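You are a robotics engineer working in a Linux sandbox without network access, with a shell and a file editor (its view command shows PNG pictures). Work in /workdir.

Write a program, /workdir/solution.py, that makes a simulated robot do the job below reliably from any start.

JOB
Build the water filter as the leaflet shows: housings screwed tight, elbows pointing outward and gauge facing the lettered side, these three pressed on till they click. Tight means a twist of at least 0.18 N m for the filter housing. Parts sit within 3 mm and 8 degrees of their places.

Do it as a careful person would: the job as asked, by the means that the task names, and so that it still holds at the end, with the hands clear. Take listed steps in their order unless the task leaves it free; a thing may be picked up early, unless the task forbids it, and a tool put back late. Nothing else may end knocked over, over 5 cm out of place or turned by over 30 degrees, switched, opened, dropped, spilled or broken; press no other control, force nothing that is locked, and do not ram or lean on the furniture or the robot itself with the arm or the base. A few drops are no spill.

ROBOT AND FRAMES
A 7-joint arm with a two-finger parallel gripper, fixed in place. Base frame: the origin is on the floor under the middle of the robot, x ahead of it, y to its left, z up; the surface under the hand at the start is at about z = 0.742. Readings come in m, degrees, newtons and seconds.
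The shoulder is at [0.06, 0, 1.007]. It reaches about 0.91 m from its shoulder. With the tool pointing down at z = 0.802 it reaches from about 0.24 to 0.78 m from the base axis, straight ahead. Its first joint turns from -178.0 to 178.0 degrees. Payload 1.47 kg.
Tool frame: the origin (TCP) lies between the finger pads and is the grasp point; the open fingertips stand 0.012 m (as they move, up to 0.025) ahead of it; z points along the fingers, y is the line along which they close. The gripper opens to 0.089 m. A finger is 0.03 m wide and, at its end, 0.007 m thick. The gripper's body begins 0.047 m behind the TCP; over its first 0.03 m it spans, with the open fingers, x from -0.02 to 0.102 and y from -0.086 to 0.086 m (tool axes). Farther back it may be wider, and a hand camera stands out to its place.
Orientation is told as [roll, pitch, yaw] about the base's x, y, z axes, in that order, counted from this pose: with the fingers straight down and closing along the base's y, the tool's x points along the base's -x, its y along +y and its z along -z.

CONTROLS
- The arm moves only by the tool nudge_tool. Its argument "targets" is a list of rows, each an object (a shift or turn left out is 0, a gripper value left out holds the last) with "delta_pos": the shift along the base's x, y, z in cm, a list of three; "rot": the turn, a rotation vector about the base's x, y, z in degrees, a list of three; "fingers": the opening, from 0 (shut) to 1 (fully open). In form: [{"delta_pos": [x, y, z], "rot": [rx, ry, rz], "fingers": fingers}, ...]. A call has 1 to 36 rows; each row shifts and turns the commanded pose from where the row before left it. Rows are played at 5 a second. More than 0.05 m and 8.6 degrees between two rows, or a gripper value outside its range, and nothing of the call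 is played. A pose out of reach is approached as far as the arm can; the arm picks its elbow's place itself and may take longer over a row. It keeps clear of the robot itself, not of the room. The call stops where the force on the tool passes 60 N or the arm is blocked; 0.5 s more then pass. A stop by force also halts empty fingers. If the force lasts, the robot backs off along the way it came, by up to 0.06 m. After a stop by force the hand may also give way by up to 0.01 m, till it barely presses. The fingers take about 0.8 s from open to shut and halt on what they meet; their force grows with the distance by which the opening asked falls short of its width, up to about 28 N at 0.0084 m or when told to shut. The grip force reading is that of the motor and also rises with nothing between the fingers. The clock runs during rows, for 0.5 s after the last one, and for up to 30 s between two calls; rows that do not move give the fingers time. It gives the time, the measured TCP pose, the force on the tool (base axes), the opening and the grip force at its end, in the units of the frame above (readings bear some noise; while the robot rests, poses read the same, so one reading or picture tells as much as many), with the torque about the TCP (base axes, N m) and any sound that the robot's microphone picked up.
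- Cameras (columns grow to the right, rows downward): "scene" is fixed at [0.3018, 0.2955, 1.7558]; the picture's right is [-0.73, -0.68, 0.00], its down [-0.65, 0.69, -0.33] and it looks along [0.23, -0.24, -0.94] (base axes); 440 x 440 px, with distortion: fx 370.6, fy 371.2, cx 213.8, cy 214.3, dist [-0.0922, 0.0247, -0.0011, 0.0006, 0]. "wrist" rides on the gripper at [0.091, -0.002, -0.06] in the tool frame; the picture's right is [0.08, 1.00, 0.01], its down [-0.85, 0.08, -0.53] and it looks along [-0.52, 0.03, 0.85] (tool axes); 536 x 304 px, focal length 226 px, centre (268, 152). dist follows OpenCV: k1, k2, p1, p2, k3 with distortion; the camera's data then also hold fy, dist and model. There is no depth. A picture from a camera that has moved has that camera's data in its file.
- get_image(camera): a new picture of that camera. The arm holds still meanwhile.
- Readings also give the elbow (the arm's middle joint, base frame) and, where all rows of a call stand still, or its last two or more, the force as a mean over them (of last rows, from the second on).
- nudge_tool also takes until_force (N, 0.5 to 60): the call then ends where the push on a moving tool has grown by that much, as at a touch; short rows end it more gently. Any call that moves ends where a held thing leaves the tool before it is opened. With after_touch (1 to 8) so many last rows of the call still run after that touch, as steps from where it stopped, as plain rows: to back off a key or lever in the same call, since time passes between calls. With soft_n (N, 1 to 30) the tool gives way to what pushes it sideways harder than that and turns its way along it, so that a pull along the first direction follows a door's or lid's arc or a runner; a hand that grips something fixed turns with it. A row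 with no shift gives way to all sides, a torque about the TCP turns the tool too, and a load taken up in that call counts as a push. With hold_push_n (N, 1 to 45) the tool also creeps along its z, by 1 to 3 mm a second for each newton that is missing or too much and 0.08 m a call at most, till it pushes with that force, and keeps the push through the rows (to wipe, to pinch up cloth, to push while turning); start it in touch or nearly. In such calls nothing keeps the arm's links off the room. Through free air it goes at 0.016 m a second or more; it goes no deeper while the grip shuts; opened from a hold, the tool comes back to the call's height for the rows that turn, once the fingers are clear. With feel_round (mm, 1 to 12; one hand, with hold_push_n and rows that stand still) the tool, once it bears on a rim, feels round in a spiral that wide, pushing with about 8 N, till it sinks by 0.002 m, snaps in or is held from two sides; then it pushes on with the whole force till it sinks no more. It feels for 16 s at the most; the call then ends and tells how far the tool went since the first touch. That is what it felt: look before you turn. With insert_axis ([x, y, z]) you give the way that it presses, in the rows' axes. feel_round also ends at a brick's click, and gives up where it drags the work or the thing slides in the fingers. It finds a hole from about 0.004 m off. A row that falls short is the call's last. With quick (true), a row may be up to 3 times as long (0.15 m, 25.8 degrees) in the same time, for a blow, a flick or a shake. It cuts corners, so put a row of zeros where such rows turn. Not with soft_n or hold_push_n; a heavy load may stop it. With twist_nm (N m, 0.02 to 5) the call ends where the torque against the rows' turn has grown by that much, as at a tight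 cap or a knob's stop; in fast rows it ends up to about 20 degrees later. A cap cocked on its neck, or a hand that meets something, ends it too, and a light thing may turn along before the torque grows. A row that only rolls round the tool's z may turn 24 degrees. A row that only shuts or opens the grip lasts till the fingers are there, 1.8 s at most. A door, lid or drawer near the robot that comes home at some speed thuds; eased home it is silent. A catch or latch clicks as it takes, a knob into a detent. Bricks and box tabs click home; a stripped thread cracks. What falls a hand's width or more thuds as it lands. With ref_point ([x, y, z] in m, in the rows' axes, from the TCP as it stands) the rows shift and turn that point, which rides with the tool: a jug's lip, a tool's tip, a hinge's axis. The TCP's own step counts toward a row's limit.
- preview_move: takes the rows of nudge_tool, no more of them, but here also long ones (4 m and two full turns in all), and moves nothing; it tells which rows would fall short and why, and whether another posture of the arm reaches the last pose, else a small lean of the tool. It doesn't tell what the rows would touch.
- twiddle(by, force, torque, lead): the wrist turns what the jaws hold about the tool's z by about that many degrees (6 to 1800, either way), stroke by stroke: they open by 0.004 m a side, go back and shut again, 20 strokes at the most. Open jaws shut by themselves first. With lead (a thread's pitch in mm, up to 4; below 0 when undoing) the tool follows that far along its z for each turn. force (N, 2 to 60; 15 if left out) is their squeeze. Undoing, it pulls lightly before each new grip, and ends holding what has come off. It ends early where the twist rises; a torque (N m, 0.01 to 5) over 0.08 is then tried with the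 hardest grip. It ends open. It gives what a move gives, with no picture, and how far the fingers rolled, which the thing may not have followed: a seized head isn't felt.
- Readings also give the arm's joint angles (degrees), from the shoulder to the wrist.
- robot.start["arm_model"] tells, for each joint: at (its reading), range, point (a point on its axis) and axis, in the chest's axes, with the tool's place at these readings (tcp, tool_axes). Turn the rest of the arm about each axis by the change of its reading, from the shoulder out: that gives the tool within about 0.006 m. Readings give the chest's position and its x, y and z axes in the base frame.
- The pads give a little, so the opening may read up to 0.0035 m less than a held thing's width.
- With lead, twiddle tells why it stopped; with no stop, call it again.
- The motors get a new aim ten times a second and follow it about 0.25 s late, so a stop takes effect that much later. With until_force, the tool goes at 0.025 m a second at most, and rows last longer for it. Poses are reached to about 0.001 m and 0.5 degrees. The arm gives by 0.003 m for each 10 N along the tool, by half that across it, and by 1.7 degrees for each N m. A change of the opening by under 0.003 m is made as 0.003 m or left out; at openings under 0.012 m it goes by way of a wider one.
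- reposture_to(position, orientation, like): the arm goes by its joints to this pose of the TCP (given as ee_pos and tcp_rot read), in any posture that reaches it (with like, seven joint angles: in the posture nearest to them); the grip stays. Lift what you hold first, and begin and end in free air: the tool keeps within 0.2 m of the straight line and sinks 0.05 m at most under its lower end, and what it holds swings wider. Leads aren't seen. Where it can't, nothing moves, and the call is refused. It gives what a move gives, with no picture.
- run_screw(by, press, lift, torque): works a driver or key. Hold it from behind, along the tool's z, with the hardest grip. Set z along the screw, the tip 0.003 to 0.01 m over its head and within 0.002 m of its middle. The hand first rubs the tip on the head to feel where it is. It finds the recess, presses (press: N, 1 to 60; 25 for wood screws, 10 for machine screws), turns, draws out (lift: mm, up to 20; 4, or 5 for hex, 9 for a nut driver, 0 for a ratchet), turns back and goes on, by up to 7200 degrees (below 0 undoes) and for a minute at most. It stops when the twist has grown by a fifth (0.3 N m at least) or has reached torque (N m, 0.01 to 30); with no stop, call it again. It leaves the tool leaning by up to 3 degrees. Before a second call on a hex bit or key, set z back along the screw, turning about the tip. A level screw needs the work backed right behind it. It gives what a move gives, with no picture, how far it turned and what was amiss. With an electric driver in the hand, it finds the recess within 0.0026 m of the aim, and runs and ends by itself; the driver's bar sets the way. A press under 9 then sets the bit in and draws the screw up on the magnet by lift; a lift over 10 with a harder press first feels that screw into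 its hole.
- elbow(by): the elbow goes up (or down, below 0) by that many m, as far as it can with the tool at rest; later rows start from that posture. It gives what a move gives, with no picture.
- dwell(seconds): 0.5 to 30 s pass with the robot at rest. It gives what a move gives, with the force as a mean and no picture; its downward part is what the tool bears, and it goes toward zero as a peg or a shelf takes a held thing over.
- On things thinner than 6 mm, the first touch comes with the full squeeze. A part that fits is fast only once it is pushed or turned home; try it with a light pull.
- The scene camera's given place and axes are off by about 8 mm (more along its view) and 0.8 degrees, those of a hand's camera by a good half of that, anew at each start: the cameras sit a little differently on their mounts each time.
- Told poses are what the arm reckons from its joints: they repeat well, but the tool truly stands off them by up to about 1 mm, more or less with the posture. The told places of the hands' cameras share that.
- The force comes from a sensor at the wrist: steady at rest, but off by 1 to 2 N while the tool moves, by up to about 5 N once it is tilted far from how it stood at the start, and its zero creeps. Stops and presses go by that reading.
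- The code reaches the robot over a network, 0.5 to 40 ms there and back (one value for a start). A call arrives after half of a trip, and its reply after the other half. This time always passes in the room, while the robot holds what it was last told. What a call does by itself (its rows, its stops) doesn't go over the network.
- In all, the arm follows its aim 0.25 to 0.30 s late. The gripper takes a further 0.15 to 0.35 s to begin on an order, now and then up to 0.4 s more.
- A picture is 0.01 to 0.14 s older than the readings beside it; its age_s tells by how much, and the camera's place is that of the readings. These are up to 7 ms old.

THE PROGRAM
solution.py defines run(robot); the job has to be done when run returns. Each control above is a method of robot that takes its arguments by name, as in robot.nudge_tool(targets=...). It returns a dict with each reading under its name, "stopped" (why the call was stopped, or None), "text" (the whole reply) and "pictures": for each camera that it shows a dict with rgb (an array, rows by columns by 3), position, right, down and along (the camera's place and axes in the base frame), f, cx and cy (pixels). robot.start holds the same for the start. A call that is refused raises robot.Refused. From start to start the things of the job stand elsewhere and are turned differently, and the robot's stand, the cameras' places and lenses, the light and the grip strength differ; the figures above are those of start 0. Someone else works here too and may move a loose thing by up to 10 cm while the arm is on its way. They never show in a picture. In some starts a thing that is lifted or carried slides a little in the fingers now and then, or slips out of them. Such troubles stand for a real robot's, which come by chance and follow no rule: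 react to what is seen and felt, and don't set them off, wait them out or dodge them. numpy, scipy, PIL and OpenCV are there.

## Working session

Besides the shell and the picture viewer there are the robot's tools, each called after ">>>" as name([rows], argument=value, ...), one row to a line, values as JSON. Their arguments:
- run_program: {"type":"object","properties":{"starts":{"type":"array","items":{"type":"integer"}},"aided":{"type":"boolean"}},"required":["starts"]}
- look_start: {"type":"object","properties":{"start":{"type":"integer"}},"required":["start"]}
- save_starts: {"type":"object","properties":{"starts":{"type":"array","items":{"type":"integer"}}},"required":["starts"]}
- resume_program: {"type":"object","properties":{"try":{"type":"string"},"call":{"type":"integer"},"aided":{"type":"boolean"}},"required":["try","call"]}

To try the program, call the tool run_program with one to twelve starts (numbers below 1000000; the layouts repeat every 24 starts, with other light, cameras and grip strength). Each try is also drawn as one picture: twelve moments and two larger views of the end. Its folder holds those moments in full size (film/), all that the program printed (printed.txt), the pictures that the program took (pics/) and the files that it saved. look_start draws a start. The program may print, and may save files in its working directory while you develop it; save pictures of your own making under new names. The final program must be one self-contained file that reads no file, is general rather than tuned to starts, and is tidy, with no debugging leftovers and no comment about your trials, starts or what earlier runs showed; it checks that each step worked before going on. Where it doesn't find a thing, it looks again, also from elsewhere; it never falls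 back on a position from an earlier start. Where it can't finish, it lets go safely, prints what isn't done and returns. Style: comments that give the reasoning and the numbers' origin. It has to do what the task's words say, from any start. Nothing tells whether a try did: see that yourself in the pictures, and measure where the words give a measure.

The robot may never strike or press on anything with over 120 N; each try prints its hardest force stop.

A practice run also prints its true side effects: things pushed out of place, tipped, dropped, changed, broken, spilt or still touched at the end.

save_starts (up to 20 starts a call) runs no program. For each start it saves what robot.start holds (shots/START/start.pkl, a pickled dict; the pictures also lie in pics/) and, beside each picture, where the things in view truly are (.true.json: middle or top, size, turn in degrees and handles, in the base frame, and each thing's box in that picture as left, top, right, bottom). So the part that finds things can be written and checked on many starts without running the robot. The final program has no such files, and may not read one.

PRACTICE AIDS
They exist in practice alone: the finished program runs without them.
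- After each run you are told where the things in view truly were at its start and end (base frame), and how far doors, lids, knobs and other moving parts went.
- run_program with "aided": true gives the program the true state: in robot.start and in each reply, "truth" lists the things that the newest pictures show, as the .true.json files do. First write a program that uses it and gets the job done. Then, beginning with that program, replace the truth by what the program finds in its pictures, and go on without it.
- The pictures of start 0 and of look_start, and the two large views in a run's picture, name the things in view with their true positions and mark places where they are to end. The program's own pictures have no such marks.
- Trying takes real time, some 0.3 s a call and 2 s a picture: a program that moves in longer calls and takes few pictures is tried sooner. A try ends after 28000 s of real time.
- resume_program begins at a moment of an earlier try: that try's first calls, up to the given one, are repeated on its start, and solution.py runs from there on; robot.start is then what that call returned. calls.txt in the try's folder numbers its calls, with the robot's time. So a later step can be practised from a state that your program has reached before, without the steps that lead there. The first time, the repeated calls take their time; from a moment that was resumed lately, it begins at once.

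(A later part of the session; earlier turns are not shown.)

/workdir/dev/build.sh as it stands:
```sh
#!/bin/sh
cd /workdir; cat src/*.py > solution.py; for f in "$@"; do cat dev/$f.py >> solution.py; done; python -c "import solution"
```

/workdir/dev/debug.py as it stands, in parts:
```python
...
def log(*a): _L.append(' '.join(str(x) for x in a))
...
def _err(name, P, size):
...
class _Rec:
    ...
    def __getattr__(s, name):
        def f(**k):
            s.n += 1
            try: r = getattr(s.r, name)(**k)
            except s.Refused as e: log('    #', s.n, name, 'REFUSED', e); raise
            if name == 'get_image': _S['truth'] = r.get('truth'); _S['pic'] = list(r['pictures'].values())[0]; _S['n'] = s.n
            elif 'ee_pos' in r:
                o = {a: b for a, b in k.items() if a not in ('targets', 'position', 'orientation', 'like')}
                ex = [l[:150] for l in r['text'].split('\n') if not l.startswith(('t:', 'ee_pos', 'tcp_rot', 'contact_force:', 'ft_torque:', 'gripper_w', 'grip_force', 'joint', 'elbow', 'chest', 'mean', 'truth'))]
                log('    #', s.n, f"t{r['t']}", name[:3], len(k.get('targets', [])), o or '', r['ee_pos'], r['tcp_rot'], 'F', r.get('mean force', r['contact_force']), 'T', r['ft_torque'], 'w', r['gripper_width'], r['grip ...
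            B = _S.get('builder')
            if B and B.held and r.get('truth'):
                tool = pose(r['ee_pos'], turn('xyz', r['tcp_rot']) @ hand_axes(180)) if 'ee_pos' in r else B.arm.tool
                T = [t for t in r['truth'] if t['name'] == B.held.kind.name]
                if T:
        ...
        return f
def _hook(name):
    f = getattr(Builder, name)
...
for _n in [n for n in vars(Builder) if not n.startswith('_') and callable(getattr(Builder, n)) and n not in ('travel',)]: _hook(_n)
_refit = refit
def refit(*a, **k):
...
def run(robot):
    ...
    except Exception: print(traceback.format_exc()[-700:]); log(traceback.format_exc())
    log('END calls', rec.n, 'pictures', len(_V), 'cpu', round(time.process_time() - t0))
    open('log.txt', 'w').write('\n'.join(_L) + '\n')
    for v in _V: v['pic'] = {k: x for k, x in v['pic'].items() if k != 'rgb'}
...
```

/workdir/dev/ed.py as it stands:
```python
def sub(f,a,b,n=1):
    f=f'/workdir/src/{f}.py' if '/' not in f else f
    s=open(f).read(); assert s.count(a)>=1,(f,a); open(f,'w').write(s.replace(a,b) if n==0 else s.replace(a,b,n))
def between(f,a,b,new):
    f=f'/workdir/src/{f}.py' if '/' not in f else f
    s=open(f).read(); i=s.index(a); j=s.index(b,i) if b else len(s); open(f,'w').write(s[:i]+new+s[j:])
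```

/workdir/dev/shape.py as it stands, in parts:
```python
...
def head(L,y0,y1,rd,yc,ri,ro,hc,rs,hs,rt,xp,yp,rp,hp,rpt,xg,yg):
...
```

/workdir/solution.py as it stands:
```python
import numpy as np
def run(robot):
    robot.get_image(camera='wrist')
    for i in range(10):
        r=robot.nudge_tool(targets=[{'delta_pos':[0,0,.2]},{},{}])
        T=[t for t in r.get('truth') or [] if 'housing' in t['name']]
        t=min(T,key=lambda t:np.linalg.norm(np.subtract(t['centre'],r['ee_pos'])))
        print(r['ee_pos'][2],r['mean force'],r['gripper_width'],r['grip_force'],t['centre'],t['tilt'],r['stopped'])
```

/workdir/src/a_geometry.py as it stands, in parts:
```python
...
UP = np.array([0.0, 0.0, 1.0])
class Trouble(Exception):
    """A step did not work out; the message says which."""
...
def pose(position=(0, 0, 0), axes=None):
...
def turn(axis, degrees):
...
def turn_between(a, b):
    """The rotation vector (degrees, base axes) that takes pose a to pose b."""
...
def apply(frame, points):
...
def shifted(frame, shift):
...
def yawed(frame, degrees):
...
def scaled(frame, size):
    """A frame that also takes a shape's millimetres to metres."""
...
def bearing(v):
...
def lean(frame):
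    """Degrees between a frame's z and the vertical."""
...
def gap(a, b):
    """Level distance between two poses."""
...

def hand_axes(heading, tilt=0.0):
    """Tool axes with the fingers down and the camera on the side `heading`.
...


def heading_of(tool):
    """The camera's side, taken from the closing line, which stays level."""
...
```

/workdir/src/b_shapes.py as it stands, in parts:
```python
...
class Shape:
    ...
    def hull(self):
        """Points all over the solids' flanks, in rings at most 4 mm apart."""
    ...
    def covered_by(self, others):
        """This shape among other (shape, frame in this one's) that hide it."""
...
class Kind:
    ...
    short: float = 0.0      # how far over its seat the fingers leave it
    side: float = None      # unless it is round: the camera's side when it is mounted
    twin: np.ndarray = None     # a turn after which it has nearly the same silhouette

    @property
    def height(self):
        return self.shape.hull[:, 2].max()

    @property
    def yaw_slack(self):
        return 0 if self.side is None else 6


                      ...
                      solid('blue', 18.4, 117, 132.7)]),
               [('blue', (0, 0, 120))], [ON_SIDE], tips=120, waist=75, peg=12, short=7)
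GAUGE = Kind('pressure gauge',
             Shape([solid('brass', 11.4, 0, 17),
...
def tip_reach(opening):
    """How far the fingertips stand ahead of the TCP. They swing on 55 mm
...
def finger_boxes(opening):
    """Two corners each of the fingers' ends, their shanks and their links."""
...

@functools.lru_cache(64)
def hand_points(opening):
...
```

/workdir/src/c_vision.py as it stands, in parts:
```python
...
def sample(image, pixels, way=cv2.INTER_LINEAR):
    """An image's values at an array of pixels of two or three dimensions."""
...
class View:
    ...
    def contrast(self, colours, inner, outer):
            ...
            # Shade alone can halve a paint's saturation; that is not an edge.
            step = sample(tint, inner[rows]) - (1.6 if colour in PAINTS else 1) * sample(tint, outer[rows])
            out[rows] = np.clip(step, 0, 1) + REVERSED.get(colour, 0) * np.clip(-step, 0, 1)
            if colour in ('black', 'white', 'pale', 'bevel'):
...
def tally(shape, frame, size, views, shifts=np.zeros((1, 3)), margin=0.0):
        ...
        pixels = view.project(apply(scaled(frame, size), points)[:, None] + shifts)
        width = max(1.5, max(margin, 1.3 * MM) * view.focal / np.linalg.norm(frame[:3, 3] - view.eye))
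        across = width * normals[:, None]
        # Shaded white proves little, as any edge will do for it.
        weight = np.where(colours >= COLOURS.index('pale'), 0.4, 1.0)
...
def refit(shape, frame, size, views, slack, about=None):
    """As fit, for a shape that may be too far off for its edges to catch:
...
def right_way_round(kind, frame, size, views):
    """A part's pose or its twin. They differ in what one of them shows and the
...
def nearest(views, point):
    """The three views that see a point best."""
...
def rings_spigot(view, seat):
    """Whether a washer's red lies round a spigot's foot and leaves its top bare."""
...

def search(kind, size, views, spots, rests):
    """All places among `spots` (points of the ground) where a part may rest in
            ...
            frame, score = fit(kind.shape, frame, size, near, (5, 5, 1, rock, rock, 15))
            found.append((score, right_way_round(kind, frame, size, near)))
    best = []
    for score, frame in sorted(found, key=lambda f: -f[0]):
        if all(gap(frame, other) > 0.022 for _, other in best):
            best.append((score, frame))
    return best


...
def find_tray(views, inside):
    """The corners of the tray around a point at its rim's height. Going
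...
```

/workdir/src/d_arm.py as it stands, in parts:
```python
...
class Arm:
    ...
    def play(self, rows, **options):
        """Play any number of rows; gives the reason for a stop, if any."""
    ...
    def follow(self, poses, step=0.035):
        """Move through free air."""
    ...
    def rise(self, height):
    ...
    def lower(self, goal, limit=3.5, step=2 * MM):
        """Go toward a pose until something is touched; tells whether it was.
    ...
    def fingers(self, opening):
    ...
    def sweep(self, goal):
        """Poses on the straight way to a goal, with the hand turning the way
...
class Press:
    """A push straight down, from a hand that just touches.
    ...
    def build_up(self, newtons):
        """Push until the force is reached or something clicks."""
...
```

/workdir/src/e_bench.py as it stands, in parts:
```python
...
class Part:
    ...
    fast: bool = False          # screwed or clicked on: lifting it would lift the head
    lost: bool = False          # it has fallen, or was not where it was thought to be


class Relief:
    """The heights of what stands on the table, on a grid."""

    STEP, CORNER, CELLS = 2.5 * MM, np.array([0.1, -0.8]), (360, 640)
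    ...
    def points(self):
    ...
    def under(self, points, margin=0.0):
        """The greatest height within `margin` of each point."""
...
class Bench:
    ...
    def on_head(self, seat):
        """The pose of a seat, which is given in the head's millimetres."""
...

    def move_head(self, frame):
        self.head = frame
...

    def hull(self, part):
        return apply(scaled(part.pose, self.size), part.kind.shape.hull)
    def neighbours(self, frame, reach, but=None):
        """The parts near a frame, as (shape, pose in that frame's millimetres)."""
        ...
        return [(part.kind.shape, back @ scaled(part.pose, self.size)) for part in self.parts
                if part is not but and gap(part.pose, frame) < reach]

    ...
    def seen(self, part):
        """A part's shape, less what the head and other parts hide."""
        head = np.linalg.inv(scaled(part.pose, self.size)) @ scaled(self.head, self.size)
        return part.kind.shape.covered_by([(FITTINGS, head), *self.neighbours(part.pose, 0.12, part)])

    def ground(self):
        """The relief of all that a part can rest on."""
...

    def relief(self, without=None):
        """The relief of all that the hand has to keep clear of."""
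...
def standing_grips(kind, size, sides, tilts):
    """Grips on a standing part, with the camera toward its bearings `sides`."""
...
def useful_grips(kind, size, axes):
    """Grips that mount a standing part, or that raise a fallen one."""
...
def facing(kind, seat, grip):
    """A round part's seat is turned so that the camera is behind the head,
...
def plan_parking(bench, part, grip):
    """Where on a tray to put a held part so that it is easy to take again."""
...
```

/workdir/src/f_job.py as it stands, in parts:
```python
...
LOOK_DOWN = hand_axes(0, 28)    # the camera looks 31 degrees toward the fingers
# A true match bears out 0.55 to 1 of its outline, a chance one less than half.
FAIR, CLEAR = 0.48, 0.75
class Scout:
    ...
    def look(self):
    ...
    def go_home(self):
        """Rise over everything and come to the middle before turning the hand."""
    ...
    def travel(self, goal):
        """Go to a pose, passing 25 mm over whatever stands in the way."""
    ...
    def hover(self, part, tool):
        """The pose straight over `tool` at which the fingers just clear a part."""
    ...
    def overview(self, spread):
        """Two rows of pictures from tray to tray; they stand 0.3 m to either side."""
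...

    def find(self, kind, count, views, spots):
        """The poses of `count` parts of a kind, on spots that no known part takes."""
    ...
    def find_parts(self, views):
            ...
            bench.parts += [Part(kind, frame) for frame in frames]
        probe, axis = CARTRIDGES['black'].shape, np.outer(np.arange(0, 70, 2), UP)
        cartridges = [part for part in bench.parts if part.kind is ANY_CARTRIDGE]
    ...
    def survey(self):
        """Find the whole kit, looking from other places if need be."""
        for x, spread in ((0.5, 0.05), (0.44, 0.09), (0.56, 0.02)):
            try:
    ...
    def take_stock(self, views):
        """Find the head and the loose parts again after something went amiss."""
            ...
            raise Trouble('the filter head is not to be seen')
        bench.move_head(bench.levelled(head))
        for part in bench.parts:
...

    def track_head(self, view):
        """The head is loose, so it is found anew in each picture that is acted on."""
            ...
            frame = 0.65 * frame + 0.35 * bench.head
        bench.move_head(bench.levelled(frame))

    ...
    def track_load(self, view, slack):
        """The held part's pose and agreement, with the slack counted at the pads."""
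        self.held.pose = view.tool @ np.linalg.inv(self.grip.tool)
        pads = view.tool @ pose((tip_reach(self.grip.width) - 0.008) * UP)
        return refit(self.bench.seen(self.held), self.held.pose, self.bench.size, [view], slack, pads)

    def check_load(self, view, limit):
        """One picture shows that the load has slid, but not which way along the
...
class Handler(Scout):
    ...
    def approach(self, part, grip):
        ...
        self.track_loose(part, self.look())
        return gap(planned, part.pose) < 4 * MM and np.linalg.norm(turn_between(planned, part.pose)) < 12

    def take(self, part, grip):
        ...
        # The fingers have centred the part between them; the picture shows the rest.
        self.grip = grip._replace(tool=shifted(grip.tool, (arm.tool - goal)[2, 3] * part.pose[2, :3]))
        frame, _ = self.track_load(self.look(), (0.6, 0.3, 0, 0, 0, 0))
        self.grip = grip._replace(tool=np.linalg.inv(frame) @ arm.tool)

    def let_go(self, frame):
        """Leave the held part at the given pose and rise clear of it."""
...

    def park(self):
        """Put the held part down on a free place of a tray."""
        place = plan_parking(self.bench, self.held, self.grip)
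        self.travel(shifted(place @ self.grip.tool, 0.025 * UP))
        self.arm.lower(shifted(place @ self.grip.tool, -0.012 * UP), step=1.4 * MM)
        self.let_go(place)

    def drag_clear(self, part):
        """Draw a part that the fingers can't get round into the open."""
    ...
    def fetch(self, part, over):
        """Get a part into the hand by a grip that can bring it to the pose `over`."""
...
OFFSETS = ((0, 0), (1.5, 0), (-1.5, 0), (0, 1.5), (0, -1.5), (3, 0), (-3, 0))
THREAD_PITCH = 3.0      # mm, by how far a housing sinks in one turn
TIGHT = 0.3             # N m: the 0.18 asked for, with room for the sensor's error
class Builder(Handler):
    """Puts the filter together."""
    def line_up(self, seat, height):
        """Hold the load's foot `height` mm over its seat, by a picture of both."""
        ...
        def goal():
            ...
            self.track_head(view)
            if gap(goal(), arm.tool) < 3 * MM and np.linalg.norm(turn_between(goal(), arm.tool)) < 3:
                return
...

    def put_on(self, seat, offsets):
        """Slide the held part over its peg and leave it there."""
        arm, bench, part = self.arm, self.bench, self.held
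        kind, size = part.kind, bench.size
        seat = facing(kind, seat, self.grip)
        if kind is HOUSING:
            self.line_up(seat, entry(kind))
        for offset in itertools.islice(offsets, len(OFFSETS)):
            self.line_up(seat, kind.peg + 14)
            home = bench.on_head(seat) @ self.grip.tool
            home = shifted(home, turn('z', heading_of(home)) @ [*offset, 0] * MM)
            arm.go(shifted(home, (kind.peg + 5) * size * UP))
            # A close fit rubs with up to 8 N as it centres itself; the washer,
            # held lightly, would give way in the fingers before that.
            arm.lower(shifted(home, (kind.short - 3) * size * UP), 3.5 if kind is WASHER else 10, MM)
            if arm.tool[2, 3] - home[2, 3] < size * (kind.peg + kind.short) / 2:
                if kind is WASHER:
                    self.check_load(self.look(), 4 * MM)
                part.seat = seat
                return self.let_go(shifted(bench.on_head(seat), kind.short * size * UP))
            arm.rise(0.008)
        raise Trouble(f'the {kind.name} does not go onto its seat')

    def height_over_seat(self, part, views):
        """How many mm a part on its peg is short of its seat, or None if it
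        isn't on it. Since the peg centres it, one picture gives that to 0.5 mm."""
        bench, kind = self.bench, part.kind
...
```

View /workdir/start0/pics/000_scene.png

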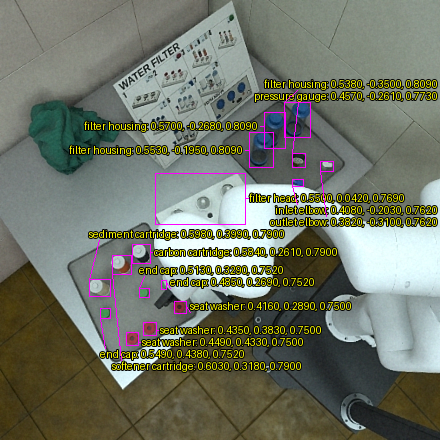

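```bash
cd /workdir && cat > /tmp/e1.py <<'EOF'
import sys; sys.path.insert(0,'dev')
from ed import *
# shapes
sub('b_shapes', '''    @property
    def yaw_slack(self):''', '''    @property
    def entry(self):
        """From how far over its seat it goes straight down."""
        return max(self.peg, self.hollow) + 14

    @property
    def yaw_slack(self):''')
sub('b_shapes', '''    side: float = None ''', '''    hollow: float = 0.0     # the height of what comes to stand inside it
    side: float = None ''')
sub('b_shapes', '''[('blue', (0, 0, 120))], [ON_SIDE], tips=120, waist=75, peg=12, short=7)''',
 '''[('blue', (0, 0, 120))], [ON_SIDE],
               tips=120, waist=75, peg=12, short=7, hollow=107)''')
sub('b_shapes', '''@functools.lru_cache(64)''', '''def fingertips(opening):
    """The eight corners of each finger's end."""
    return [list(itertools.product(*box.T)) for box in finger_boxes(opening)[::3]]


@functools.lru_cache(64)''')
# vision
sub('c_vision', '''def search(kind, size, views, spots, rests):''', '''def apart(found):
    """Of (agreement, pose) pairs those that no better one overlaps, the best first."""
    best = []
    for score, frame in sorted(found, key=lambda f: -f[0]):
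        if all(gap(frame, other) > 0.022 for _, other in best):
            best.append((score, frame))
    return best


def search(kind, size, views, spots, rests):''')
sub('c_vision', '''            found.append((score, right_way_round(kind, frame, size, near)))
    best = []
    for score, frame in sorted(found, key=lambda f: -f[0]):
        if all(gap(frame, other) > 0.022 for _, other in best):
            best.append((score, frame))
    return best
''', '''            found.append((score, right_way_round(kind, frame, size, near)))
    return apart(found)
''')
sub('c_vision', '''            step = sample(tint, inner[rows]) - (1.6 if colour in PAINTS else 1) * sample(tint, outer[rows])
''', '''            factor = 1.6 if colour in PAINTS else 1
            step = sample(tint, inner[rows]) - factor * sample(tint, outer[rows])
''')
sub('c_vision', '''        width = max(1.5, max(margin, 1.3 * MM) * view.focal / np.linalg.norm(frame[:3, 3] - view.eye))
        across = width * normals[:, None]
''', '''        distance = np.linalg.norm(frame[:3, 3] - view.eye)
        across = max(1.5, max(margin, 1.3 * MM) * view.focal / distance) * normals[:, None]
''')
# bench
sub('e_bench', '''or was not where it was thought to be
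''', '''or was not where it was thought to be

    @property
    def stands(self):
        return lean(self.pose) < 15
''')
between('e_bench', '    def move_head(self, frame):', '    def hull(self, part):', '''    def levelled(self, frame):
        """A pose of the head, set flat on the table."""
        return pose((*frame[:2, 3], self.head[2, 3]), turn('z', bearing(frame[:3, 0])))

    def move_head(self, frame):
        self.head = self.levelled(frame)
        for part in self.parts:
            if part.seat is not None:
                part.pose = self.on_head(part.seat)

''')
sub('e_bench', '''if part is not but and gap(part.pose, frame) < reach]''', '''if part is not but and not part.lost and gap(part.pose, frame) < reach]''')
sub('e_bench', '''        return part.kind.shape.covered_by([(FITTINGS, head), *self.neighbours(part.pose, 0.12, part)])
''', '''        others = self.neighbours(part.pose, 0.12, part)
        return part.kind.shape.covered_by([(FITTINGS, head), *others])
''')
sub('e_bench', '''    def relief(self, without=None):''', '''    def spots(self):
        """The free places on and around the trays and the head. While a tray is
        still unknown, it may be anywhere."""
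        if len(self.trays) < 2:
            spots = Relief(self.table + TRAY_FLOOR).points()
            middle, half = self.head[:2, 3], (0.3, 0.55)
        else:
            spots, corners = self.ground().points(), np.vstack(self.trays)[:, :2]
            middle, half = corners.mean(0), np.ptp(corners, axis=0) / 2 + (0.1, 0.04)
        spots = spots[(abs(spots[:, :2] - middle) < half).all(1)]
        taken = Relief(0.0)
        for part in self.parts:
            if not part.lost:
                taken.add(self.hull(part))
        return spots[taken.under(spots) == 0]

    def relief(self, without=None):''')
# job
between('f_job', '    def find(self, kind, count, views, spots):', "        probe, axis = ", '''    def find(self, kind, count, views):
        """The poses of `count` parts of a kind that are not known yet."""
        size, spots = self.bench.size, self.bench.spots()
        found = search(kind, size, views, spots, [UPRIGHT])
        if sum(score > CLEAR for score, _ in found) < count:
            # With more ways to match by chance, a lying part has to match better.
            lying = search(kind, size, views, spots, kind.rests)
            found = apart(found + [(score - 0.06, frame) for score, frame in lying])
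        if sum(score > FAIR for score, _ in found) < count:
            raise Trouble(f'the {kind.name} is not to be seen')
        return [frame for _, frame in found[:count]]

    def find_parts(self, views):
        """Find the trays and all fifteen parts; gives the cartridges' kinds in
        the order of the head's dots."""
        bench, size = self.bench, self.bench.size
        # The easiest to see come first, as their places are then out of question.
        for kind, count in ((CAP, 3), (HOUSING, 3), (WASHER, 3), (INLET, 1), (GAUGE, 1),
                            (ANY_CARTRIDGE, 3), (OUTLET, 1)):
            frames = self.find(kind, count, views)
            bench.parts += [Part(kind, frame) for frame in frames]
            if kind in (CAP, HOUSING):      # each stand on one of the trays
                inside = np.array([*np.mean(frames, 0)[:2, 3], bench.table + TRAY_RIM])
                bench.trays.append(find_tray(views, inside))
''')
between('f_job', '''        bench.move_head(bench.levelled(head))''', '    def track_head(self, view):', '''        bench.move_head(head)
        for part in bench.parts:
            if part.seat is None and not part.lost:
                near, slack = nearest(views, part.pose[:3, 3]), (4, 4, 0, 0, 0, part.yaw_slack)
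                frame, score = fit(bench.seen(part), part.pose, size, near, slack)
                part.pose, part.lost = (part.pose, True) if score < FAIR else (frame, False)
        for part in bench.parts:
            if part.lost:
                with contextlib.suppress(Trouble):      # it may not be needed yet
                    part.pose, part.lost = self.find(part.kind, 1, views)[0], False
                    bench.bumps = []

''')
sub('f_job', 'bench.move_head(bench.levelled(frame))', 'bench.move_head(frame)')
sub('f_job', '''        return refit(self.bench.seen(self.held), self.held.pose, self.bench.size, [view], slack, pads)
''', '''        return refit(bench.seen(part), part.pose, bench.size, [view], slack, pads)
''')
sub('f_job', '''        self.held.pose = view.tool @ np.linalg.inv(self.grip.tool)
''', '''        bench, part = self.bench, self.held
        part.pose = view.tool @ np.linalg.inv(self.grip.tool)
''')
sub('a_geometry', '''def hand_axes(''', '''def close(a, b, distance, degrees):
    return gap(a, b) < distance and np.linalg.norm(turn_between(a, b)) < degrees


def hand_axes(''')
sub('f_job', 'return gap(planned, part.pose) < 4 * MM and np.linalg.norm(turn_between(planned, part.pose)) < 12', 'return close(planned, part.pose, 4 * MM, 12)')
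sub('f_job', 'if gap(goal(), arm.tool) < 3 * MM and np.linalg.norm(turn_between(goal(), arm.tool)) < 3:', 'if close(goal(), arm.tool, 3 * MM, 3):')
sub('f_job', '''    def drag_clear(self, part):''', '''    def withdraw(self):
        """Empty the hand without dropping or lifting anything, and take it away."""
        arm = self.arm
        arm.play(STILL + STILL)     # fingers that have lost their load need time to shut
        if self.held and arm.holds:
            self.park()
        elif self.held:
            self.held.lost, self.held = self.held.seat is None, None
        elif arm.holds:
            arm.fingers(arm.opening + PLAY)
        self.go_home()

    def drag_clear(self, part):''')
sub('f_job', '''        place = plan_parking(self.bench, self.held, self.grip)
''', '''        self.held.seat = None
        place = plan_parking(self.bench, self.held, self.grip)
''')
between('f_job', '    def put_on(self, seat, offsets):', '    def height_over_seat', '''    def put_on(self, seat, offsets):
        """Slide the held part over its peg and leave it there."""
        arm, bench, part = self.arm, self.bench, self.held
        kind, size = part.kind, bench.size
        turned = facing(kind, seat, self.grip)
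        if kind.hollow:
            self.line_up(turned, kind.entry)
        for offset in itertools.islice(offsets, len(OFFSETS)):
            self.line_up(turned, kind.peg + 14)
            home = bench.on_head(turned) @ self.grip.tool
            home = shifted(home, turn('z', heading_of(home)) @ [*offset, 0] * MM)
            arm.go(shifted(home, (kind.peg + 5) * size * UP))
            # A close fit rubs with up to 8 N as it centres itself; the washer,
            # held lightly, would give way in the fingers before that.
            limit = 3.5 if kind is WASHER else 10
            arm.lower(shifted(home, (kind.short - 3) * size * UP), limit, MM)
            if arm.tool[2, 3] - home[2, 3] < size * (kind.peg + kind.short) / 2:
                if kind is WASHER:
                    self.check_load(self.look(), 4 * MM)
                part.seat = seat
                self.let_go(shifted(bench.on_head(seat), kind.short * size * UP))
                return
            arm.rise(0.008)
        raise Trouble(f'the {kind.name} does not go onto its seat')

''')
between('f_job', '    def height_over_seat', None, '''    def height_over_seat(self, part, view):
        """How many mm a part on its peg is short of its seat, or None if it
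        isn't on it. Since the peg centres it, one picture gives that to 0.5 mm."""
        bench, kind = self.bench, part.kind
        part.pose = seat = bench.on_head(part.seat)
        if kind is WASHER:
            return 0.0 if rings_spigot(view, scaled(seat, bench.size)) else None
        frame, score = refit(bench.seen(part), seat, bench.size, [view],
                             (0.4, 0.4, 4, 0, 0, kind.yaw_slack))
        frame = right_way_round(kind, frame, bench.size, [view])
        # Of the 8 degrees allowed, 2 are left for the picture's error.
        if score < 0.42 or not close(seat, frame, 3 * MM, 6):
            return None
        part.pose = frame
        return (frame - seat)[2, 3] / bench.size

    def inspect(self, part):
        """Look at a part on its peg, if need be from several places; gives its
        height over the seat, with the hand left above it."""
        bench, kind = self.bench, part.kind
        grip = useful_grips(kind, bench.size, UPRIGHT)[0]
        if self.arm.opening < grip.width:
            self.arm.fingers(grip.width + PLAY)
        for yaw, higher in ((0, 0), (0, 0.03), (12, 0.06)):
            tool = bench.on_head(yawed(facing(kind, part.seat, grip), yaw)) @ grip.tool
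            self.travel(shifted(self.hover(part, tool), higher * UP))
            view = self.look()
            self.track_head(view)
            height = self.height_over_seat(part, view)
            if height is not None:
                return height
        if not part.fast:
            part.seat, part.lost = None, True
        raise Trouble(f'the {kind.name} does not sit right')

    def press_on(self, part, newtons):
        """Push on a part's top with the shut fingers; in a grip it would slide."""
        arm, bench = self.arm, self.bench
        arm.fingers(0)
        axes = hand_axes(heading_of(arm.tool))
        top = apply(scaled(bench.on_head(part.seat), bench.size), part.kind.height * UP)
        # 3 mm toward the camera keep the wrist off the housings.
        home = pose(top + tip_reach(0) * UP + 3 * MM * axes[:, 0], axes)
        arm.go(shifted(self.hover(part, home), -6 * MM * UP))
        if not arm.lower(shifted(home, -5 * MM * UP), step=MM):
            raise Trouble(f'the {part.kind.name} is not to be felt')
        with Press(arm) as press:
            press.build_up(newtons)
        arm.rise(0.014)

    def settle(self, part):
        """See that a washer, a cartridge or a cap is all the way down."""
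        if self.inspect(part) > 2:
            self.press_on(part, 20)
            if self.inspect(part) > 2.5:
                part.seat = None
                raise Trouble(f'the {part.kind.name} sticks on its way down')

    def click_home(self, part, clicks):
        """Press on a push fit, unless it has clicked since the count was `clicks`."""
        self.inspect(part)
        if self.arm.clicks == clicks:
            self.press_on(part, 50)     # the hardest fits take about 42 N
        if self.arm.clicks == clicks:
            height = self.inspect(part)
            if height > 2 * part.kind.short:    # surely loose, so it can be taken off again
                part.seat = None
            if height > part.kind.short / 3:
                raise Trouble(f'the {part.kind.name} does not click')

    def screw_down(self, part):
        """Turn a housing that stands on its thread until it is tight. The thread
        has 2.3 turns, which is four strokes of the wrist."""
        arm, size = self.arm, self.bench.size
        knob = standing_grips(HOUSING, size, [0], [0])[0]
        self.inspect(part)
        for _ in range(7):
            foot = part.pose[:3, 3] + 2 * MM * UP
            start = pose(foot, turn('z', bearing(foot - SHOULDER) + 140)) @ knob.tool
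            arm.follow(arm.sweep(self.hover(part, start)))
            if arm.lower(start, step=4 * MM):
                raise Trouble('the fingers met something at a filter housing')
            arm.play(STILL)
            zero, part.fast = arm.twist, True
            arm.fingers(0)
            # It runs free with 0.02 N m; the hand sinks with the thread.
            lead = -THREAD_PITCH * size * 10 / 360 * UP
            tight = arm.play([row(lead, -10 * UP)] * 26, twist_nm=0.07) and self.tighten(zero)
            self.let_go(part.pose)
            height = self.inspect(part)
            if tight and height < 2.5:
                return
        raise Trouble('a filter housing does not come down tight')

    def tighten(self, zero):
        """The last degrees. By itself the head would turn along at 0.25 N m;
        pushed onto the table with 22 N it stands twice that."""
        with Press(self.arm) as press:
            press.build_up(22)
            for _ in range(28):
                self.arm.play([row(rotation=-1.5 * UP)] + STILL)
                if self.arm.twist - zero > TIGHT:
                    return True
        return False

    def mount_part(self, kind, seat):
        """One step of the leaflet. After anything that goes amiss, the hand is
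        emptied, the table is looked over, and the step goes on from what is seen."""
        arm, bench = self.arm, self.bench
        part = min((p for p in bench.parts if p.kind is kind and p.seat is None),
                   key=lambda p: p.lost + gap(p.pose, bench.head))
        offsets, clicks = itertools.cycle(OFFSETS), arm.clicks
        for attempt in range(ATTEMPTS):
            try:
                if attempt or part.lost:
                    self.withdraw()
                    self.take_stock(self.overview(SPREADS[attempt % 3]))
                if part.lost:
                    raise Trouble(f'the {kind.name} is not to be seen')
                if part.seat is None:
                    self.fetch(part, bench.on_head(shifted(seat, kind.entry * UP)))
                    self.put_on(seat, offsets)
                if kind is HOUSING:
                    self.screw_down(part)
                elif kind.side is None:
                    self.settle(part)
                else:
                    part.fast = arm.clicks > clicks
                    self.click_home(part, clicks)
                return
            except Trouble as trouble:
                print(f'Trying again: {trouble}.')
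                if self.held and gap(arm.tool, bench.on_head(seat)) < 0.01:
                    part.seat = seat        # if it has fallen here, then onto its peg
        raise Trouble(f'the {kind.name} could not be mounted')


def leaflet(cartridges):
    """The leaflet's steps in its order, as (kind, seat on the head)."""
    # The sockets farthest from a part's tray come first, so that nothing is
    # carried over what has just been mounted.
    sockets = list(zip(SOCKETS, cartridges))
    return ([(WASHER, pose(at)) for at, _ in sockets[::-1]]
            + [(kind, pose(at + 9 * UP)) for at, kind in sockets[::-1]]
            + [(CAP, pose(at + 94 * UP)) for at, _ in sockets[::-1]]
            + [(HOUSING, pose(at)) for at, _ in sockets]
            + [(INLET, pose(INLET_PIN, turn('z', 180))),
               (OUTLET, pose(OUTLET_PIN)),
               (GAUGE, pose(GAUGE_PIN, turn('z', -90)))])


def run(robot):
    builder = Builder(robot)
    steps = leaflet(CARTRIDGES.values())
    try:
        steps = leaflet(builder.survey())
        while steps:
            builder.mount_part(*steps[0])
            del steps[0]
        print('The filter is built.')
    except Trouble as trouble:
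        print(f'Not done: {trouble}. Still to mount: {", ".join(k.name for k, _ in steps)}.')
    for _ in range(3):
        with contextlib.suppress(Trouble):
            builder.withdraw()
            return
    print('Not done: the hand could not be taken clear.')
''')
sub('f_job', '''THREAD_PITCH = 3.0 ''', '''ATTEMPTS = 9
THREAD_PITCH = 3.0 ''')
sub('f_job', '''# A true match bears''', '''SPREADS = (0.05, 0.09, 0.02)    # half the distance between an overview's two rows, in turn
# A true match bears''')
sub('f_job', 'for x, spread in ((0.5, 0.05), (0.44, 0.09), (0.56, 0.02)):', 'for x, spread in zip((0.5, 0.44, 0.56), SPREADS):')
EOF
python /tmp/e1.py && dev/build.sh && python -m pyflakes solution.py 2>&1 | head; awk 'length>100{print FILENAME": "FNR}' src/*.py; cat dev/util.py; cat dev/t9.py
```

```text
python3.13: No module named pyflakes
src/f_job.py: 238
import sys,pickle,glob,time,os
sys.path.insert(0,'/workdir/dev')
os.environ['OMP_NUM_THREADS']='1'; os.environ['OPENBLAS_NUM_THREADS']='1'
from mont import mont
for f in sorted(glob.glob('/workdir/src/*.py')): exec(compile(open(f).read(),f,'exec'))
np.set_printoptions(precision=2,suppress=True,linewidth=170)
KINDS={k.name:k for k in [WASHER,CAP,HOUSING,GAUGE,INLET,OUTLET,*CARTRIDGES.values()]}
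def crop(view,items,W=240,H=240,pad=14):
    uv=np.vstack([view.outline(s,f)[1] for s,f in items]) if items else np.zeros((0,2))
    box=uv if len(uv) and pad is not None else np.array([[0,0],[536,304.]]); pad=pad or 0
    c=(box.min(0)+box.max(0))/2; k=min(W/(np.ptp(box[:,0])+pad),H/(np.ptp(box[:,1])+pad))
    A=np.array([[-k,0,W/2+k*c[0]],[0,-k,H/2+k*c[1]]]); im=cv2.warpAffine(np.clip(view.rgb,0,255).astype(np.uint8),A,(W,H),flags=cv2.INTER_CUBIC)
    for q in uv@A[:,:2].T+A[:,2]: cv2.circle(im,tuple(np.round(q).astype(int).tolist()),1,(255,0,255),-1)
    return im
def true_pose(t,size):
    yaw=t['yaw']+(180 if 'inlet' in t['name'] else -90 if 'gauge' in t['name'] else 0)
    P=pose([*t['centre'][:2],t['foot_top_z'][0]],turn('z',yaw))
    if 'elbow' in t['name']: P=P@pose([-4.8*size,0,0])
    if 'head' in t['name']: P=P@pose([0,-23.2*size,HEAD_HEIGHT*size])
    return P
def err(P,Q): return np.r_[(P-Q)[:3,3]*1e3,wrap(bearing(P[:3,0])-bearing(Q[:3,0]))].round(1)
from PIL import Image
def load_run(d):
    d=glob.glob(f'/workdir/runs/{d}')[-1]; V=pickle.load(open(d+'/views.pkl','rb'))['views']
    F=sorted(glob.glob(d+'/pics/*wrist*.png'),key=lambda f:(int(f.split('/')[-1].split('_')[0]),f))[-len(V):]
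    assert len(F)==len(V),(len(F),len(V))
    for v,f in zip(V,F): v['file']=f
    return V
def view_of(v):
    return View(dict(v['pic'],rgb=np.array(Image.open(v['file']).convert('RGB'))),v['tool'],v['w'],v['mount'])
def bench_of(v):
    b=Bench(v['head'],v['size']); b.trays=v['trays']
    for n,P,s in v['parts']: p=Part(KINDS[n],P.copy()); p.seat=s; b.parts.append(p)
    return b
def zoom(w,shape,F,box,k,gain=1):
    x0,y0,x1,y1=box; A=np.array([[-k,0,k*x1],[0,-k,k*y1]],float)
    im=cv2.warpAffine(np.clip(w.rgb*gain,0,255).astype(np.uint8),A,(int(k*(x1-x0)),int(k*(y1-y0))),flags=cv2.INTER_CUBIC)
    pts,e,n,wt=w.find_edges(shape,F,3)
    for q in w.project(apply(F,pts))@A[:,:2].T+A[:,2]: cv2.circle(im,tuple(np.round(q).astype(int).tolist()),1,(255,0,255),-1)
    for q in (e@A[:,:2].T+A[:,2])[wt>.1]: cv2.circle(im,tuple(np.round(q).astype(int).tolist()),1,(0,255,0),-1)
    return im
# offline: survey's find_parts on recorded overview views
from util import *
for r in sys.argv[1:]:
    V=load_run(r); v=next(v for v in V if v['parts'])
    W=[view_of(dict(x,mount=v['mount'])) for x in V[:5]]
    B=Builder.__new__(Builder); B.bench=Bench(v['head'],v['size']); t=time.time()
    try: print(r,[k.name[:4] for k in B.find_parts(W)],time.time()-t)
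    except Trouble as e: print(r,e); continue
    print('  ',[round(1e3*min(gap(p.pose,P) for n,P,s in v['parts'] if n==p.kind.name),1) for p in B.bench.parts])
```

```bash
cd /workdir && cat > /tmp/e2.py <<'EOF'
import sys; sys.path.insert(0,'dev')
from ed import *
between('f_job','    def let_go(self, frame):','    def park(self):','''    def let_go(self, part, frame):
        """Leave a part at the given pose and rise clear of it."""
        part.pose, self.held = frame, None
        self.arm.fingers(self.arm.opening + 0.01)
        self.arm.go(self.hover(part, self.arm.aim))

''')
sub('f_job','self.let_go(place)','self.let_go(self.held, place)')
sub('f_job','self.let_go(shifted(','self.let_go(part, shifted(')
sub('f_job','self.let_go(part.pose)','self.let_go(part, part.pose)')
sub('f_job','''        self.grip = grip._replace(tool=shifted(grip.tool, (arm.tool - goal)[2, 3] * part.pose[2, :3]))
''','''        higher = (arm.tool - goal)[2, 3] * part.pose[2, :3]
        self.grip = grip._replace(tool=shifted(grip.tool, higher))
''')
sub('f_job','gap(arm.tool, bench.on_head(seat)) < 0.01:','gap(arm.tool, bench.on_head(seat)) < 0.02:')
f='/workdir/dev/debug.py'
between(f,'def _hook(name):','_refit = refit','''def _hook(cls, name):
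    f = getattr(cls, name)
    def g(self, *a, **k):
        _S['builder'] = self; b = self.bench; part = next((x for x in a if isinstance(x, Part)), self.held); grip = self.grip
        before = part.pose.copy() if part else None; head = b.head.copy() if b else None
        if not name.startswith(('track', 'look', 'check', 'height')): log('>' if name == 'mount_part' else ' ', name, part.kind.name if part else a[0].name if a and isinstance(a[0], Kind) else '', f'(call {self.arm.robot.n})')
        if name == 'take': T = part.pose @ a[1].tool; log('   grip', 'heading %.0f tilt %.0f w %.1f' % (heading_of(T), np.degrees(np.arcsin(T[2, 0])), a[1].width * 1e3), 'tips', apply(a[1].tool, tip_reach(a[1].width) * UP) * 1e3)
        if name == 'mount_part': _S.setdefault('states', {})[self.arm.robot.n] = (self.mount, b.head, b.size, b.trays, [(p.kind.name, p.pose.copy(), p.seat) for p in b.parts])
        t0 = time.process_time()
        try: r = f(self, *a, **k)
        except Trouble as e:
            if not hasattr(e, 'seen'): e.seen = 1; log('  !!', name, f'v{len(_V) - 1}', 'call', self.arm.robot.n, 'score %.2f' % _S.get('score', 0), e)
            raise
        b = self.bench; v = f'v{len(_V) - 1}'; sc = '%.2f' % _S.get('score', 0)
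        if name == 'look':
            _V.append(dict(pic=_S['pic'], truth=_S['truth'], n=_S['n'], tool=r.tool, w=r.opening, mount=self.mount, head=head, size=b and b.size, trays=b and b.trays,
                           parts=b and [(p.kind.name, p.pose.copy(), p.seat) for p in b.parts], lost=b and [p.lost for p in b.parts], held=self.held and b.parts.index(self.held), grip=self.held and tuple(self.grip)))
        elif name == 'track_head': log('   head', v, sc, 'moved', np.r_[(b.head - head)[:2, 3] * 1e3, turn_between(head, b.head)[2]], _err('filter head', b.head, b.size))
        elif name == 'track_load': log('   load', v, part.kind.name, sc, 'slid', (r[0] - part.pose)[:3, 3] * 1e3, _err(part.kind.name, part.pose, b.size))
        elif name == 'track_loose': log('   loose', v, part.kind.name, sc, 'moved', (part.pose - before)[:3, 3] * 1e3, _err(part.kind.name, part.pose, b.size))
        elif name == 'height_over_seat': log('   seat', v, part.kind.name, sc, 'height', r if r is None else round(r, 1), _err(part.kind.name, part.pose, b.size))
        elif name == 'measure_head': log('   mount', self.mount[:3, 3] * 1e3, turn_between(np.eye(4), self.mount), 'size %.4f' % (b.size * 1e3), _err('filter head', b.head, b.size))
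        elif name == 'find': log('   found', a[0].name, _S.pop('scores'), 'cpu %.0f' % (time.process_time() - t0), [(f[:3, 3] * 1e3).round().tolist() + [round(lean(f))] for f in r])
        elif name == 'find_parts':
            _S['truth'] = self.arm.robot.start.get('truth')
            for p in b.parts: log('   found', p.kind.name, p.pose[:3, 3] * 1e3, _err(p.kind.name, p.pose, b.size))
            log('   trays', [np.linalg.norm(t[1:3] - t[:2], axis=1) * 1e3 for t in b.trays])
        elif name == 'tighten': log('   tight', r, 'twist %.2f' % _S.get('twist', 0))
        return r
    setattr(cls, name, g)
for _c in (Scout, Handler, Builder):
    for _n in [n for n in vars(_c) if not n.startswith('_') and callable(getattr(_c, n)) and n not in ('travel', 'hover')]: _hook(_c, _n)
_search = search
def search(*a, **k):
    r = _search(*a, **k); _S.setdefault('scores', []).append([round(float(s), 2) for s, _ in r[:5]]); return r
''')
sub(f,"""            B = _S.get('builder')""","""            if 'elbow' in r: _S['low'] = min(_S.get('low', (9, 0)), (r['elbow'][2], s.n)); _S['q3'] = max(_S.get('q3', 0), abs(r['joint angles'][2])); _S['twist'] = max(_S.get('twist', 0) * (r['gripper_width'] < 0.043), r['ft_torque'][2])
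            B = _S.get('builder')""")
sub(f,"round(time.process_time() - t0))\n    open","round(time.process_time() - t0), 'lowest elbow', _S.get('low'), 'q3', _S.get('q3'))\n    open")
EOF
python /tmp/e2.py
cat > /tmp/doc.txt <<'EOF'
"""Builds the three-stage water filter in the order of its leaflet: seat washers,
cartridges by the colours of the head's dots, end caps, housings screwed tight,
then both elbows and the gauge pressed on till they click.

Everything is found by the hand camera, which is first calibrated on the head.
Each part is a small model of cylinders whose outline is fitted to the pictures:
on its tray, in the fingers and on its seat. A relief of the table decides on
grips and on the height of each way. When a check fails, the hand is emptied,
the table is looked over, and the step goes on from what is seen.
"""
EOF
cat /tmp/doc.txt src/a_geometry.py > /tmp/a.py && mv /tmp/a.py src/a_geometry.py && dev/build.sh debug
cd dev && timeout 550 python t9.py 015_start2 015_start5 015_start11 015_start0
```

```text
015_start2 ['sedi', 'carb', 'soft'] 40.39345407485962
   [np.float64(0.1), np.float64(0.1), np.float64(0.1), np.float64(0.0), np.float64(0.1), np.float64(0.1), np.float64(0.0), np.float64(0.0), np.float64(0.0), np.float64(0.0), np.float64(0.0), np.float64(0.0), np.float64(0.1), np.float64(0.0), np.float64(0.0)]
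015_start5 ['sedi', 'carb', 'soft'] 45.076300621032715Traceback (most recent call last):
  File "/workdir/dev/t9.py", line 9, in <module>
    print('  ',[round(1e3*min(gap(p.pose,P) for n,P,s in v['parts'] if n==p.kind.name),1) for p in B.bench.parts])
                          ~~~^^^^^^^^^^^^^^^^^^^^^^^^^^^^^^^^^^^^^^^^^^^^^^^^^^^^^^^^^
ValueError: min() iterable argument is empty
```

>>> run_program(starts=[0,2,5], aided=true)

```text
start 0: the program ran to its end; ended at 122 s after 47 calls; force stops 0; side effects: the hand isn't clear of filter seal; picture: runs/017_start0/film.png
truly, at the start (base frame, m): filter head middle [0.55, 0.042, 0.769], turned -108.0 degrees; seat washer middle [0.449, 0.433, 0.75], turned -41.0 degrees; end cap middle [0.549, 0.438, 0.752], turned 29.0 degrees; sediment cartridge middle [0.598, 0.399, 0.79], turned -73.0 degrees; seat washer middle [0.435, 0.383, 0.75], turned 31.0 degrees; end cap middle [0.513, 0.329, 0.752], turned 12.0 degrees; carbon cartridge middle [0.584, 0.261, 0.79], turned -106.0 degrees; seat washer middle [0.416, 0.289, 0.75], turned -171.0 degrees; end cap middle [0.485, 0.269, 0.752], turned 19.0 degrees; softener cartridge middle [0.603, 0.318, 0.79], turned 103.0 degrees; inlet elbow middle [0.408, -0.203, 0.762], turned -170.0 degrees; outlet elbow middle [0.382, -0.31, 0.762], turned -136.0 degrees; filter housing middle [0.553, -0.195, 0.809], turned 63.0 degrees; pressure gauge middle [0.457, -0.261, 0.773], turned -153.0 degrees; filter housing middle [0.57, -0.268, 0.809], turned 112.0 degrees; filter housing middle [0.538, -0.35, 0.809], turned 125.0 degrees
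truly, at the end (base frame, m): filter head middle [0.55, 0.042, 0.769], turned -108.0 degrees; seat washer middle [0.449, 0.433, 0.75], turned -41.0 degrees; end cap middle [0.549, 0.438, 0.752], turned 29.0 degrees; sediment cartridge middle [0.598, 0.399, 0.79], turned -73.0 degrees; seat washer middle [0.435, 0.383, 0.75], turned 31.0 degrees; end cap middle [0.513, 0.329, 0.752], turned 12.0 degrees; carbon cartridge middle [0.584, 0.261, 0.79], turned -106.0 degrees; seat washer middle [0.416, 0.289, 0.75], turned -171.0 degrees; end cap middle [0.485, 0.269, 0.752], turned 19.0 degrees; softener cartridge middle [0.603, 0.318, 0.79], turned 103.0 degrees; inlet elbow middle [0.408, -0.203, 0.762], turned -170.0 degrees; outlet elbow middle [0.382, -0.31, 0.762], turned -136.0 degrees; filter housing middle [0.553, -0.195, 0.809], turned 63.0 degrees; pressure gauge middle [0.457, -0.261, 0.773], turned -153.0 degrees; filter housing middle [0.57, -0.268, 0.809], turned 112.0 degrees; filter housing middle [0.538, -0.35, 0.809], turned 125.0 degrees
ine 1823, in g
    try: r = f(self, *a, **k)
             ~^^^^^^^^^^^^^^^
  File "solution.py", line 1539, in fetch
    if self.approach(part, grip):
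       ~~~~~~~~~~~~~^^^^^^^^^^^^
  File "solution.py", line 1823, in g
    try: r = f(self, *a, **k)
             ~^^^^^^^^^^^^^^^
  File "solution.py", line 1465, in approach
    self.track_loose(part, self.look())
    ~~~~~~~~~~~~~~~~^^^^^^^^^^^^^^^^^^^
  File "solution.py", line 1823, in g
    try: r = f(self, *a, **k)
             ~^^^^^^^^^^^^^^^
  File "solution.py", line 1433, in track_loose
    (4, 4, 0.3, rock, rock, part.yaw_slack))
                            ^^^^^^^^^^^^^^
AttributeError: 'Part' object has no attribute 'yaw_slack'

start 2: the program ran to its end; ended at 121 s after 47 calls; force stops 0; side effects: the hand isn't clear of filter seal; picture: runs/017_start2/film.png
truly, at the start (base frame, m): filter head middle [0.545, 0.051, 0.776], turned -82.0 degrees; seat washer middle [0.441, 0.41, 0.754], turned -102.0 degrees; end cap middle [0.484, 0.447, 0.756], turned -12.0 degrees; sediment cartridge middle [0.584, 0.374, 0.799], turned -153.0 degrees; seat washer middle [0.406, 0.355, 0.754], turned 130.0 degrees; end cap middle [0.505, 0.375, 0.756], turned 98.0 degrees; carbon cartridge middle [0.577, 0.451, 0.799], turned -154.0 degrees; seat washer middle [0.415, 0.29, 0.754], turned 31.0 degrees; end cap middle [0.486, 0.276, 0.756], turned 36.0 degrees; softener cartridge middle [0.574, 0.275, 0.799], turned 173.0 degrees; inlet elbow middle [0.445, -0.339, 0.767], turned 25.0 degrees; outlet elbow middle [0.427, -0.227, 0.767], turned 156.0 degrees; filter housing middle [0.607, -0.193, 0.82], turned 168.0 degrees; pressure gauge middle [0.523, -0.257, 0.78], turned 50.0 degrees; filter housing middle [0.599, -0.276, 0.82], turned 35.0 degrees; filter housing middle [0.632, -0.343, 0.82], turned -112.0 degrees
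truly, at the end (base frame, m): filter head middle [0.545, 0.051, 0.776], turned -82.0 degrees; seat washer middle [0.441, 0.41, 0.754], turned -102.0 degrees; end cap middle [0.484, 0.447, 0.756], turned -12.0 degrees; sediment cartridge middle [0.584, 0.374, 0.799], turned -153.0 degrees; seat washer middle [0.406, 0.355, 0.754], turned 130.0 degrees; end cap middle [0.505, 0.375, 0.756], turned 98.0 degrees; carbon cartridge middle [0.577, 0.451, 0.799], turned -154.0 degrees; seat washer middle [0.415, 0.29, 0.754], turned 31.0 degrees; end cap middle [0.486, 0.276, 0.756], turned 36.0 degrees; softener cartridge middle [0.574, 0.275, 0.799], turned 173.0 degrees; inlet elbow middle [0.445, -0.339, 0.767], turned 25.0 degrees; outlet elbow middle [0.427, -0.227, 0.767], turned 156.0 degrees; pressure gauge middle [0.523, -0.257, 0.78], turned 50.0 degrees; filter housing middle [0.632, -0.343, 0.82], turned -112.0 degrees; parts tray middle [0.535, 0.361, 0.752], turned -88.0 degrees
ine 1823, in g
    try: r = f(self, *a, **k)
             ~^^^^^^^^^^^^^^^
  File "solution.py", line 1539, in fetch
    if self.approach(part, grip):
       ~~~~~~~~~~~~~^^^^^^^^^^^^
  File "solution.py", line 1823, in g
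    try: r = f(self, *a, **k)
             ~^^^^^^^^^^^^^^^
  File "solution.py", line 1465, in approach
    self.track_loose(part, self.look())
    ~~~~~~~~~~~~~~~~^^^^^^^^^^^^^^^^^^^
  File "solution.py", line 1823, in g
    try: r = f(self, *a, **k)
             ~^^^^^^^^^^^^^^^
  File "solution.py", line 1433, in track_loose
    (4, 4, 0.3, rock, rock, part.yaw_slack))
                            ^^^^^^^^^^^^^^
AttributeError: 'Part' object has no attribute 'yaw_slack'

start 5: the program ran to its end; ended at 121 s after 46 calls; force stops 0; side effects: the hand isn't clear of filter seal; picture: runs/017_start5/film.png
truly, at the start (base frame, m): filter head middle [0.441, 0.009, 0.767], turned -83.0 degrees; seat washer middle [0.381, 0.439, 0.747], turned 52.0 degrees; end cap middle [0.477, 0.394, 0.749], turned -121.0 degrees; sediment cartridge middle [0.536, 0.335, 0.788], turned 160.0 degrees; seat washer middle [0.41, 0.341, 0.747], turned -92.0 degrees; end cap middle [0.47, 0.342, 0.749], turned 131.0 degrees; carbon cartridge middle [0.577, 0.234, 0.788], turned 119.0 degrees; seat washer middle [0.407, 0.258, 0.747], turned 73.0 degrees; end cap middle [0.455, 0.259, 0.749], turned -126.0 degrees; softener cartridge middle [0.566, 0.4, 0.788], turned -4.0 degrees; inlet elbow middle [0.338, -0.38, 0.759], turned 144.0 degrees; outlet elbow middle [0.358, -0.229, 0.759], turned -154.0 degrees; filter housing middle [0.498, -0.234, 0.808], turned 172.0 degrees; pressure gauge middle [0.367, -0.317, 0.771], turned -56.0 degrees; filter housing middle [0.485, -0.343, 0.808], turned 121.0 degrees; filter housing middle [0.458, -0.418, 0.808], turned -34.0 degrees
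truly, at the end (base frame, m): filter head middle [0.441, 0.009, 0.767], turned -83.0 degrees; seat washer middle [0.381, 0.439, 0.747], turned 52.0 degrees; end cap middle [0.477, 0.394, 0.749], turned -121.0 degrees; sediment cartridge middle [0.536, 0.335, 0.788], turned 160.0 degrees; seat washer middle [0.41, 0.341, 0.747], turned -92.0 degrees; end cap middle [0.47, 0.342, 0.749], turned 131.0 degrees; carbon cartridge middle [0.577, 0.234, 0.788], turned 119.0 degrees; seat washer middle [0.407, 0.258, 0.747], turned 73.0 degrees; end cap middle [0.455, 0.259, 0.749], turned -126.0 degrees; softener cartridge middle [0.566, 0.4, 0.788], turned -4.0 degrees; inlet elbow middle [0.338, -0.38, 0.759], turned 144.0 degrees; outlet elbow middle [0.358, -0.229, 0.759], turned -154.0 degrees; filter housing middle [0.498, -0.234, 0.808], turned 172.0 degrees; pressure gauge middle [0.367, -0.317, 0.771], turned -56.0 degrees; filter housing middle [0.485, -0.343, 0.808], turned 121.0 degrees; filter housing middle [0.458, -0.418, 0.808], turned -34.0 degrees
ine 1823, in g
    try: r = f(self, *a, **k)
             ~^^^^^^^^^^^^^^^
  File "solution.py", line 1539, in fetch
    if self.approach(part, grip):
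       ~~~~~~~~~~~~~^^^^^^^^^^^^
  File "solution.py", line 1823, in g
    try: r = f(self, *a, **k)
             ~^^^^^^^^^^^^^^^
  File "solution.py", line 1465, in approach
    self.track_loose(part, self.look())
    ~~~~~~~~~~~~~~~~^^^^^^^^^^^^^^^^^^^
  File "solution.py", line 1823, in g
    try: r = f(self, *a, **k)
             ~^^^^^^^^^^^^^^^
  File "solution.py", line 1433, in track_loose
    (4, 4, 0.3, rock, rock, part.yaw_slack))
                            ^^^^^^^^^^^^^^
AttributeError: 'Part' object has no attribute 'yaw_slack'
```

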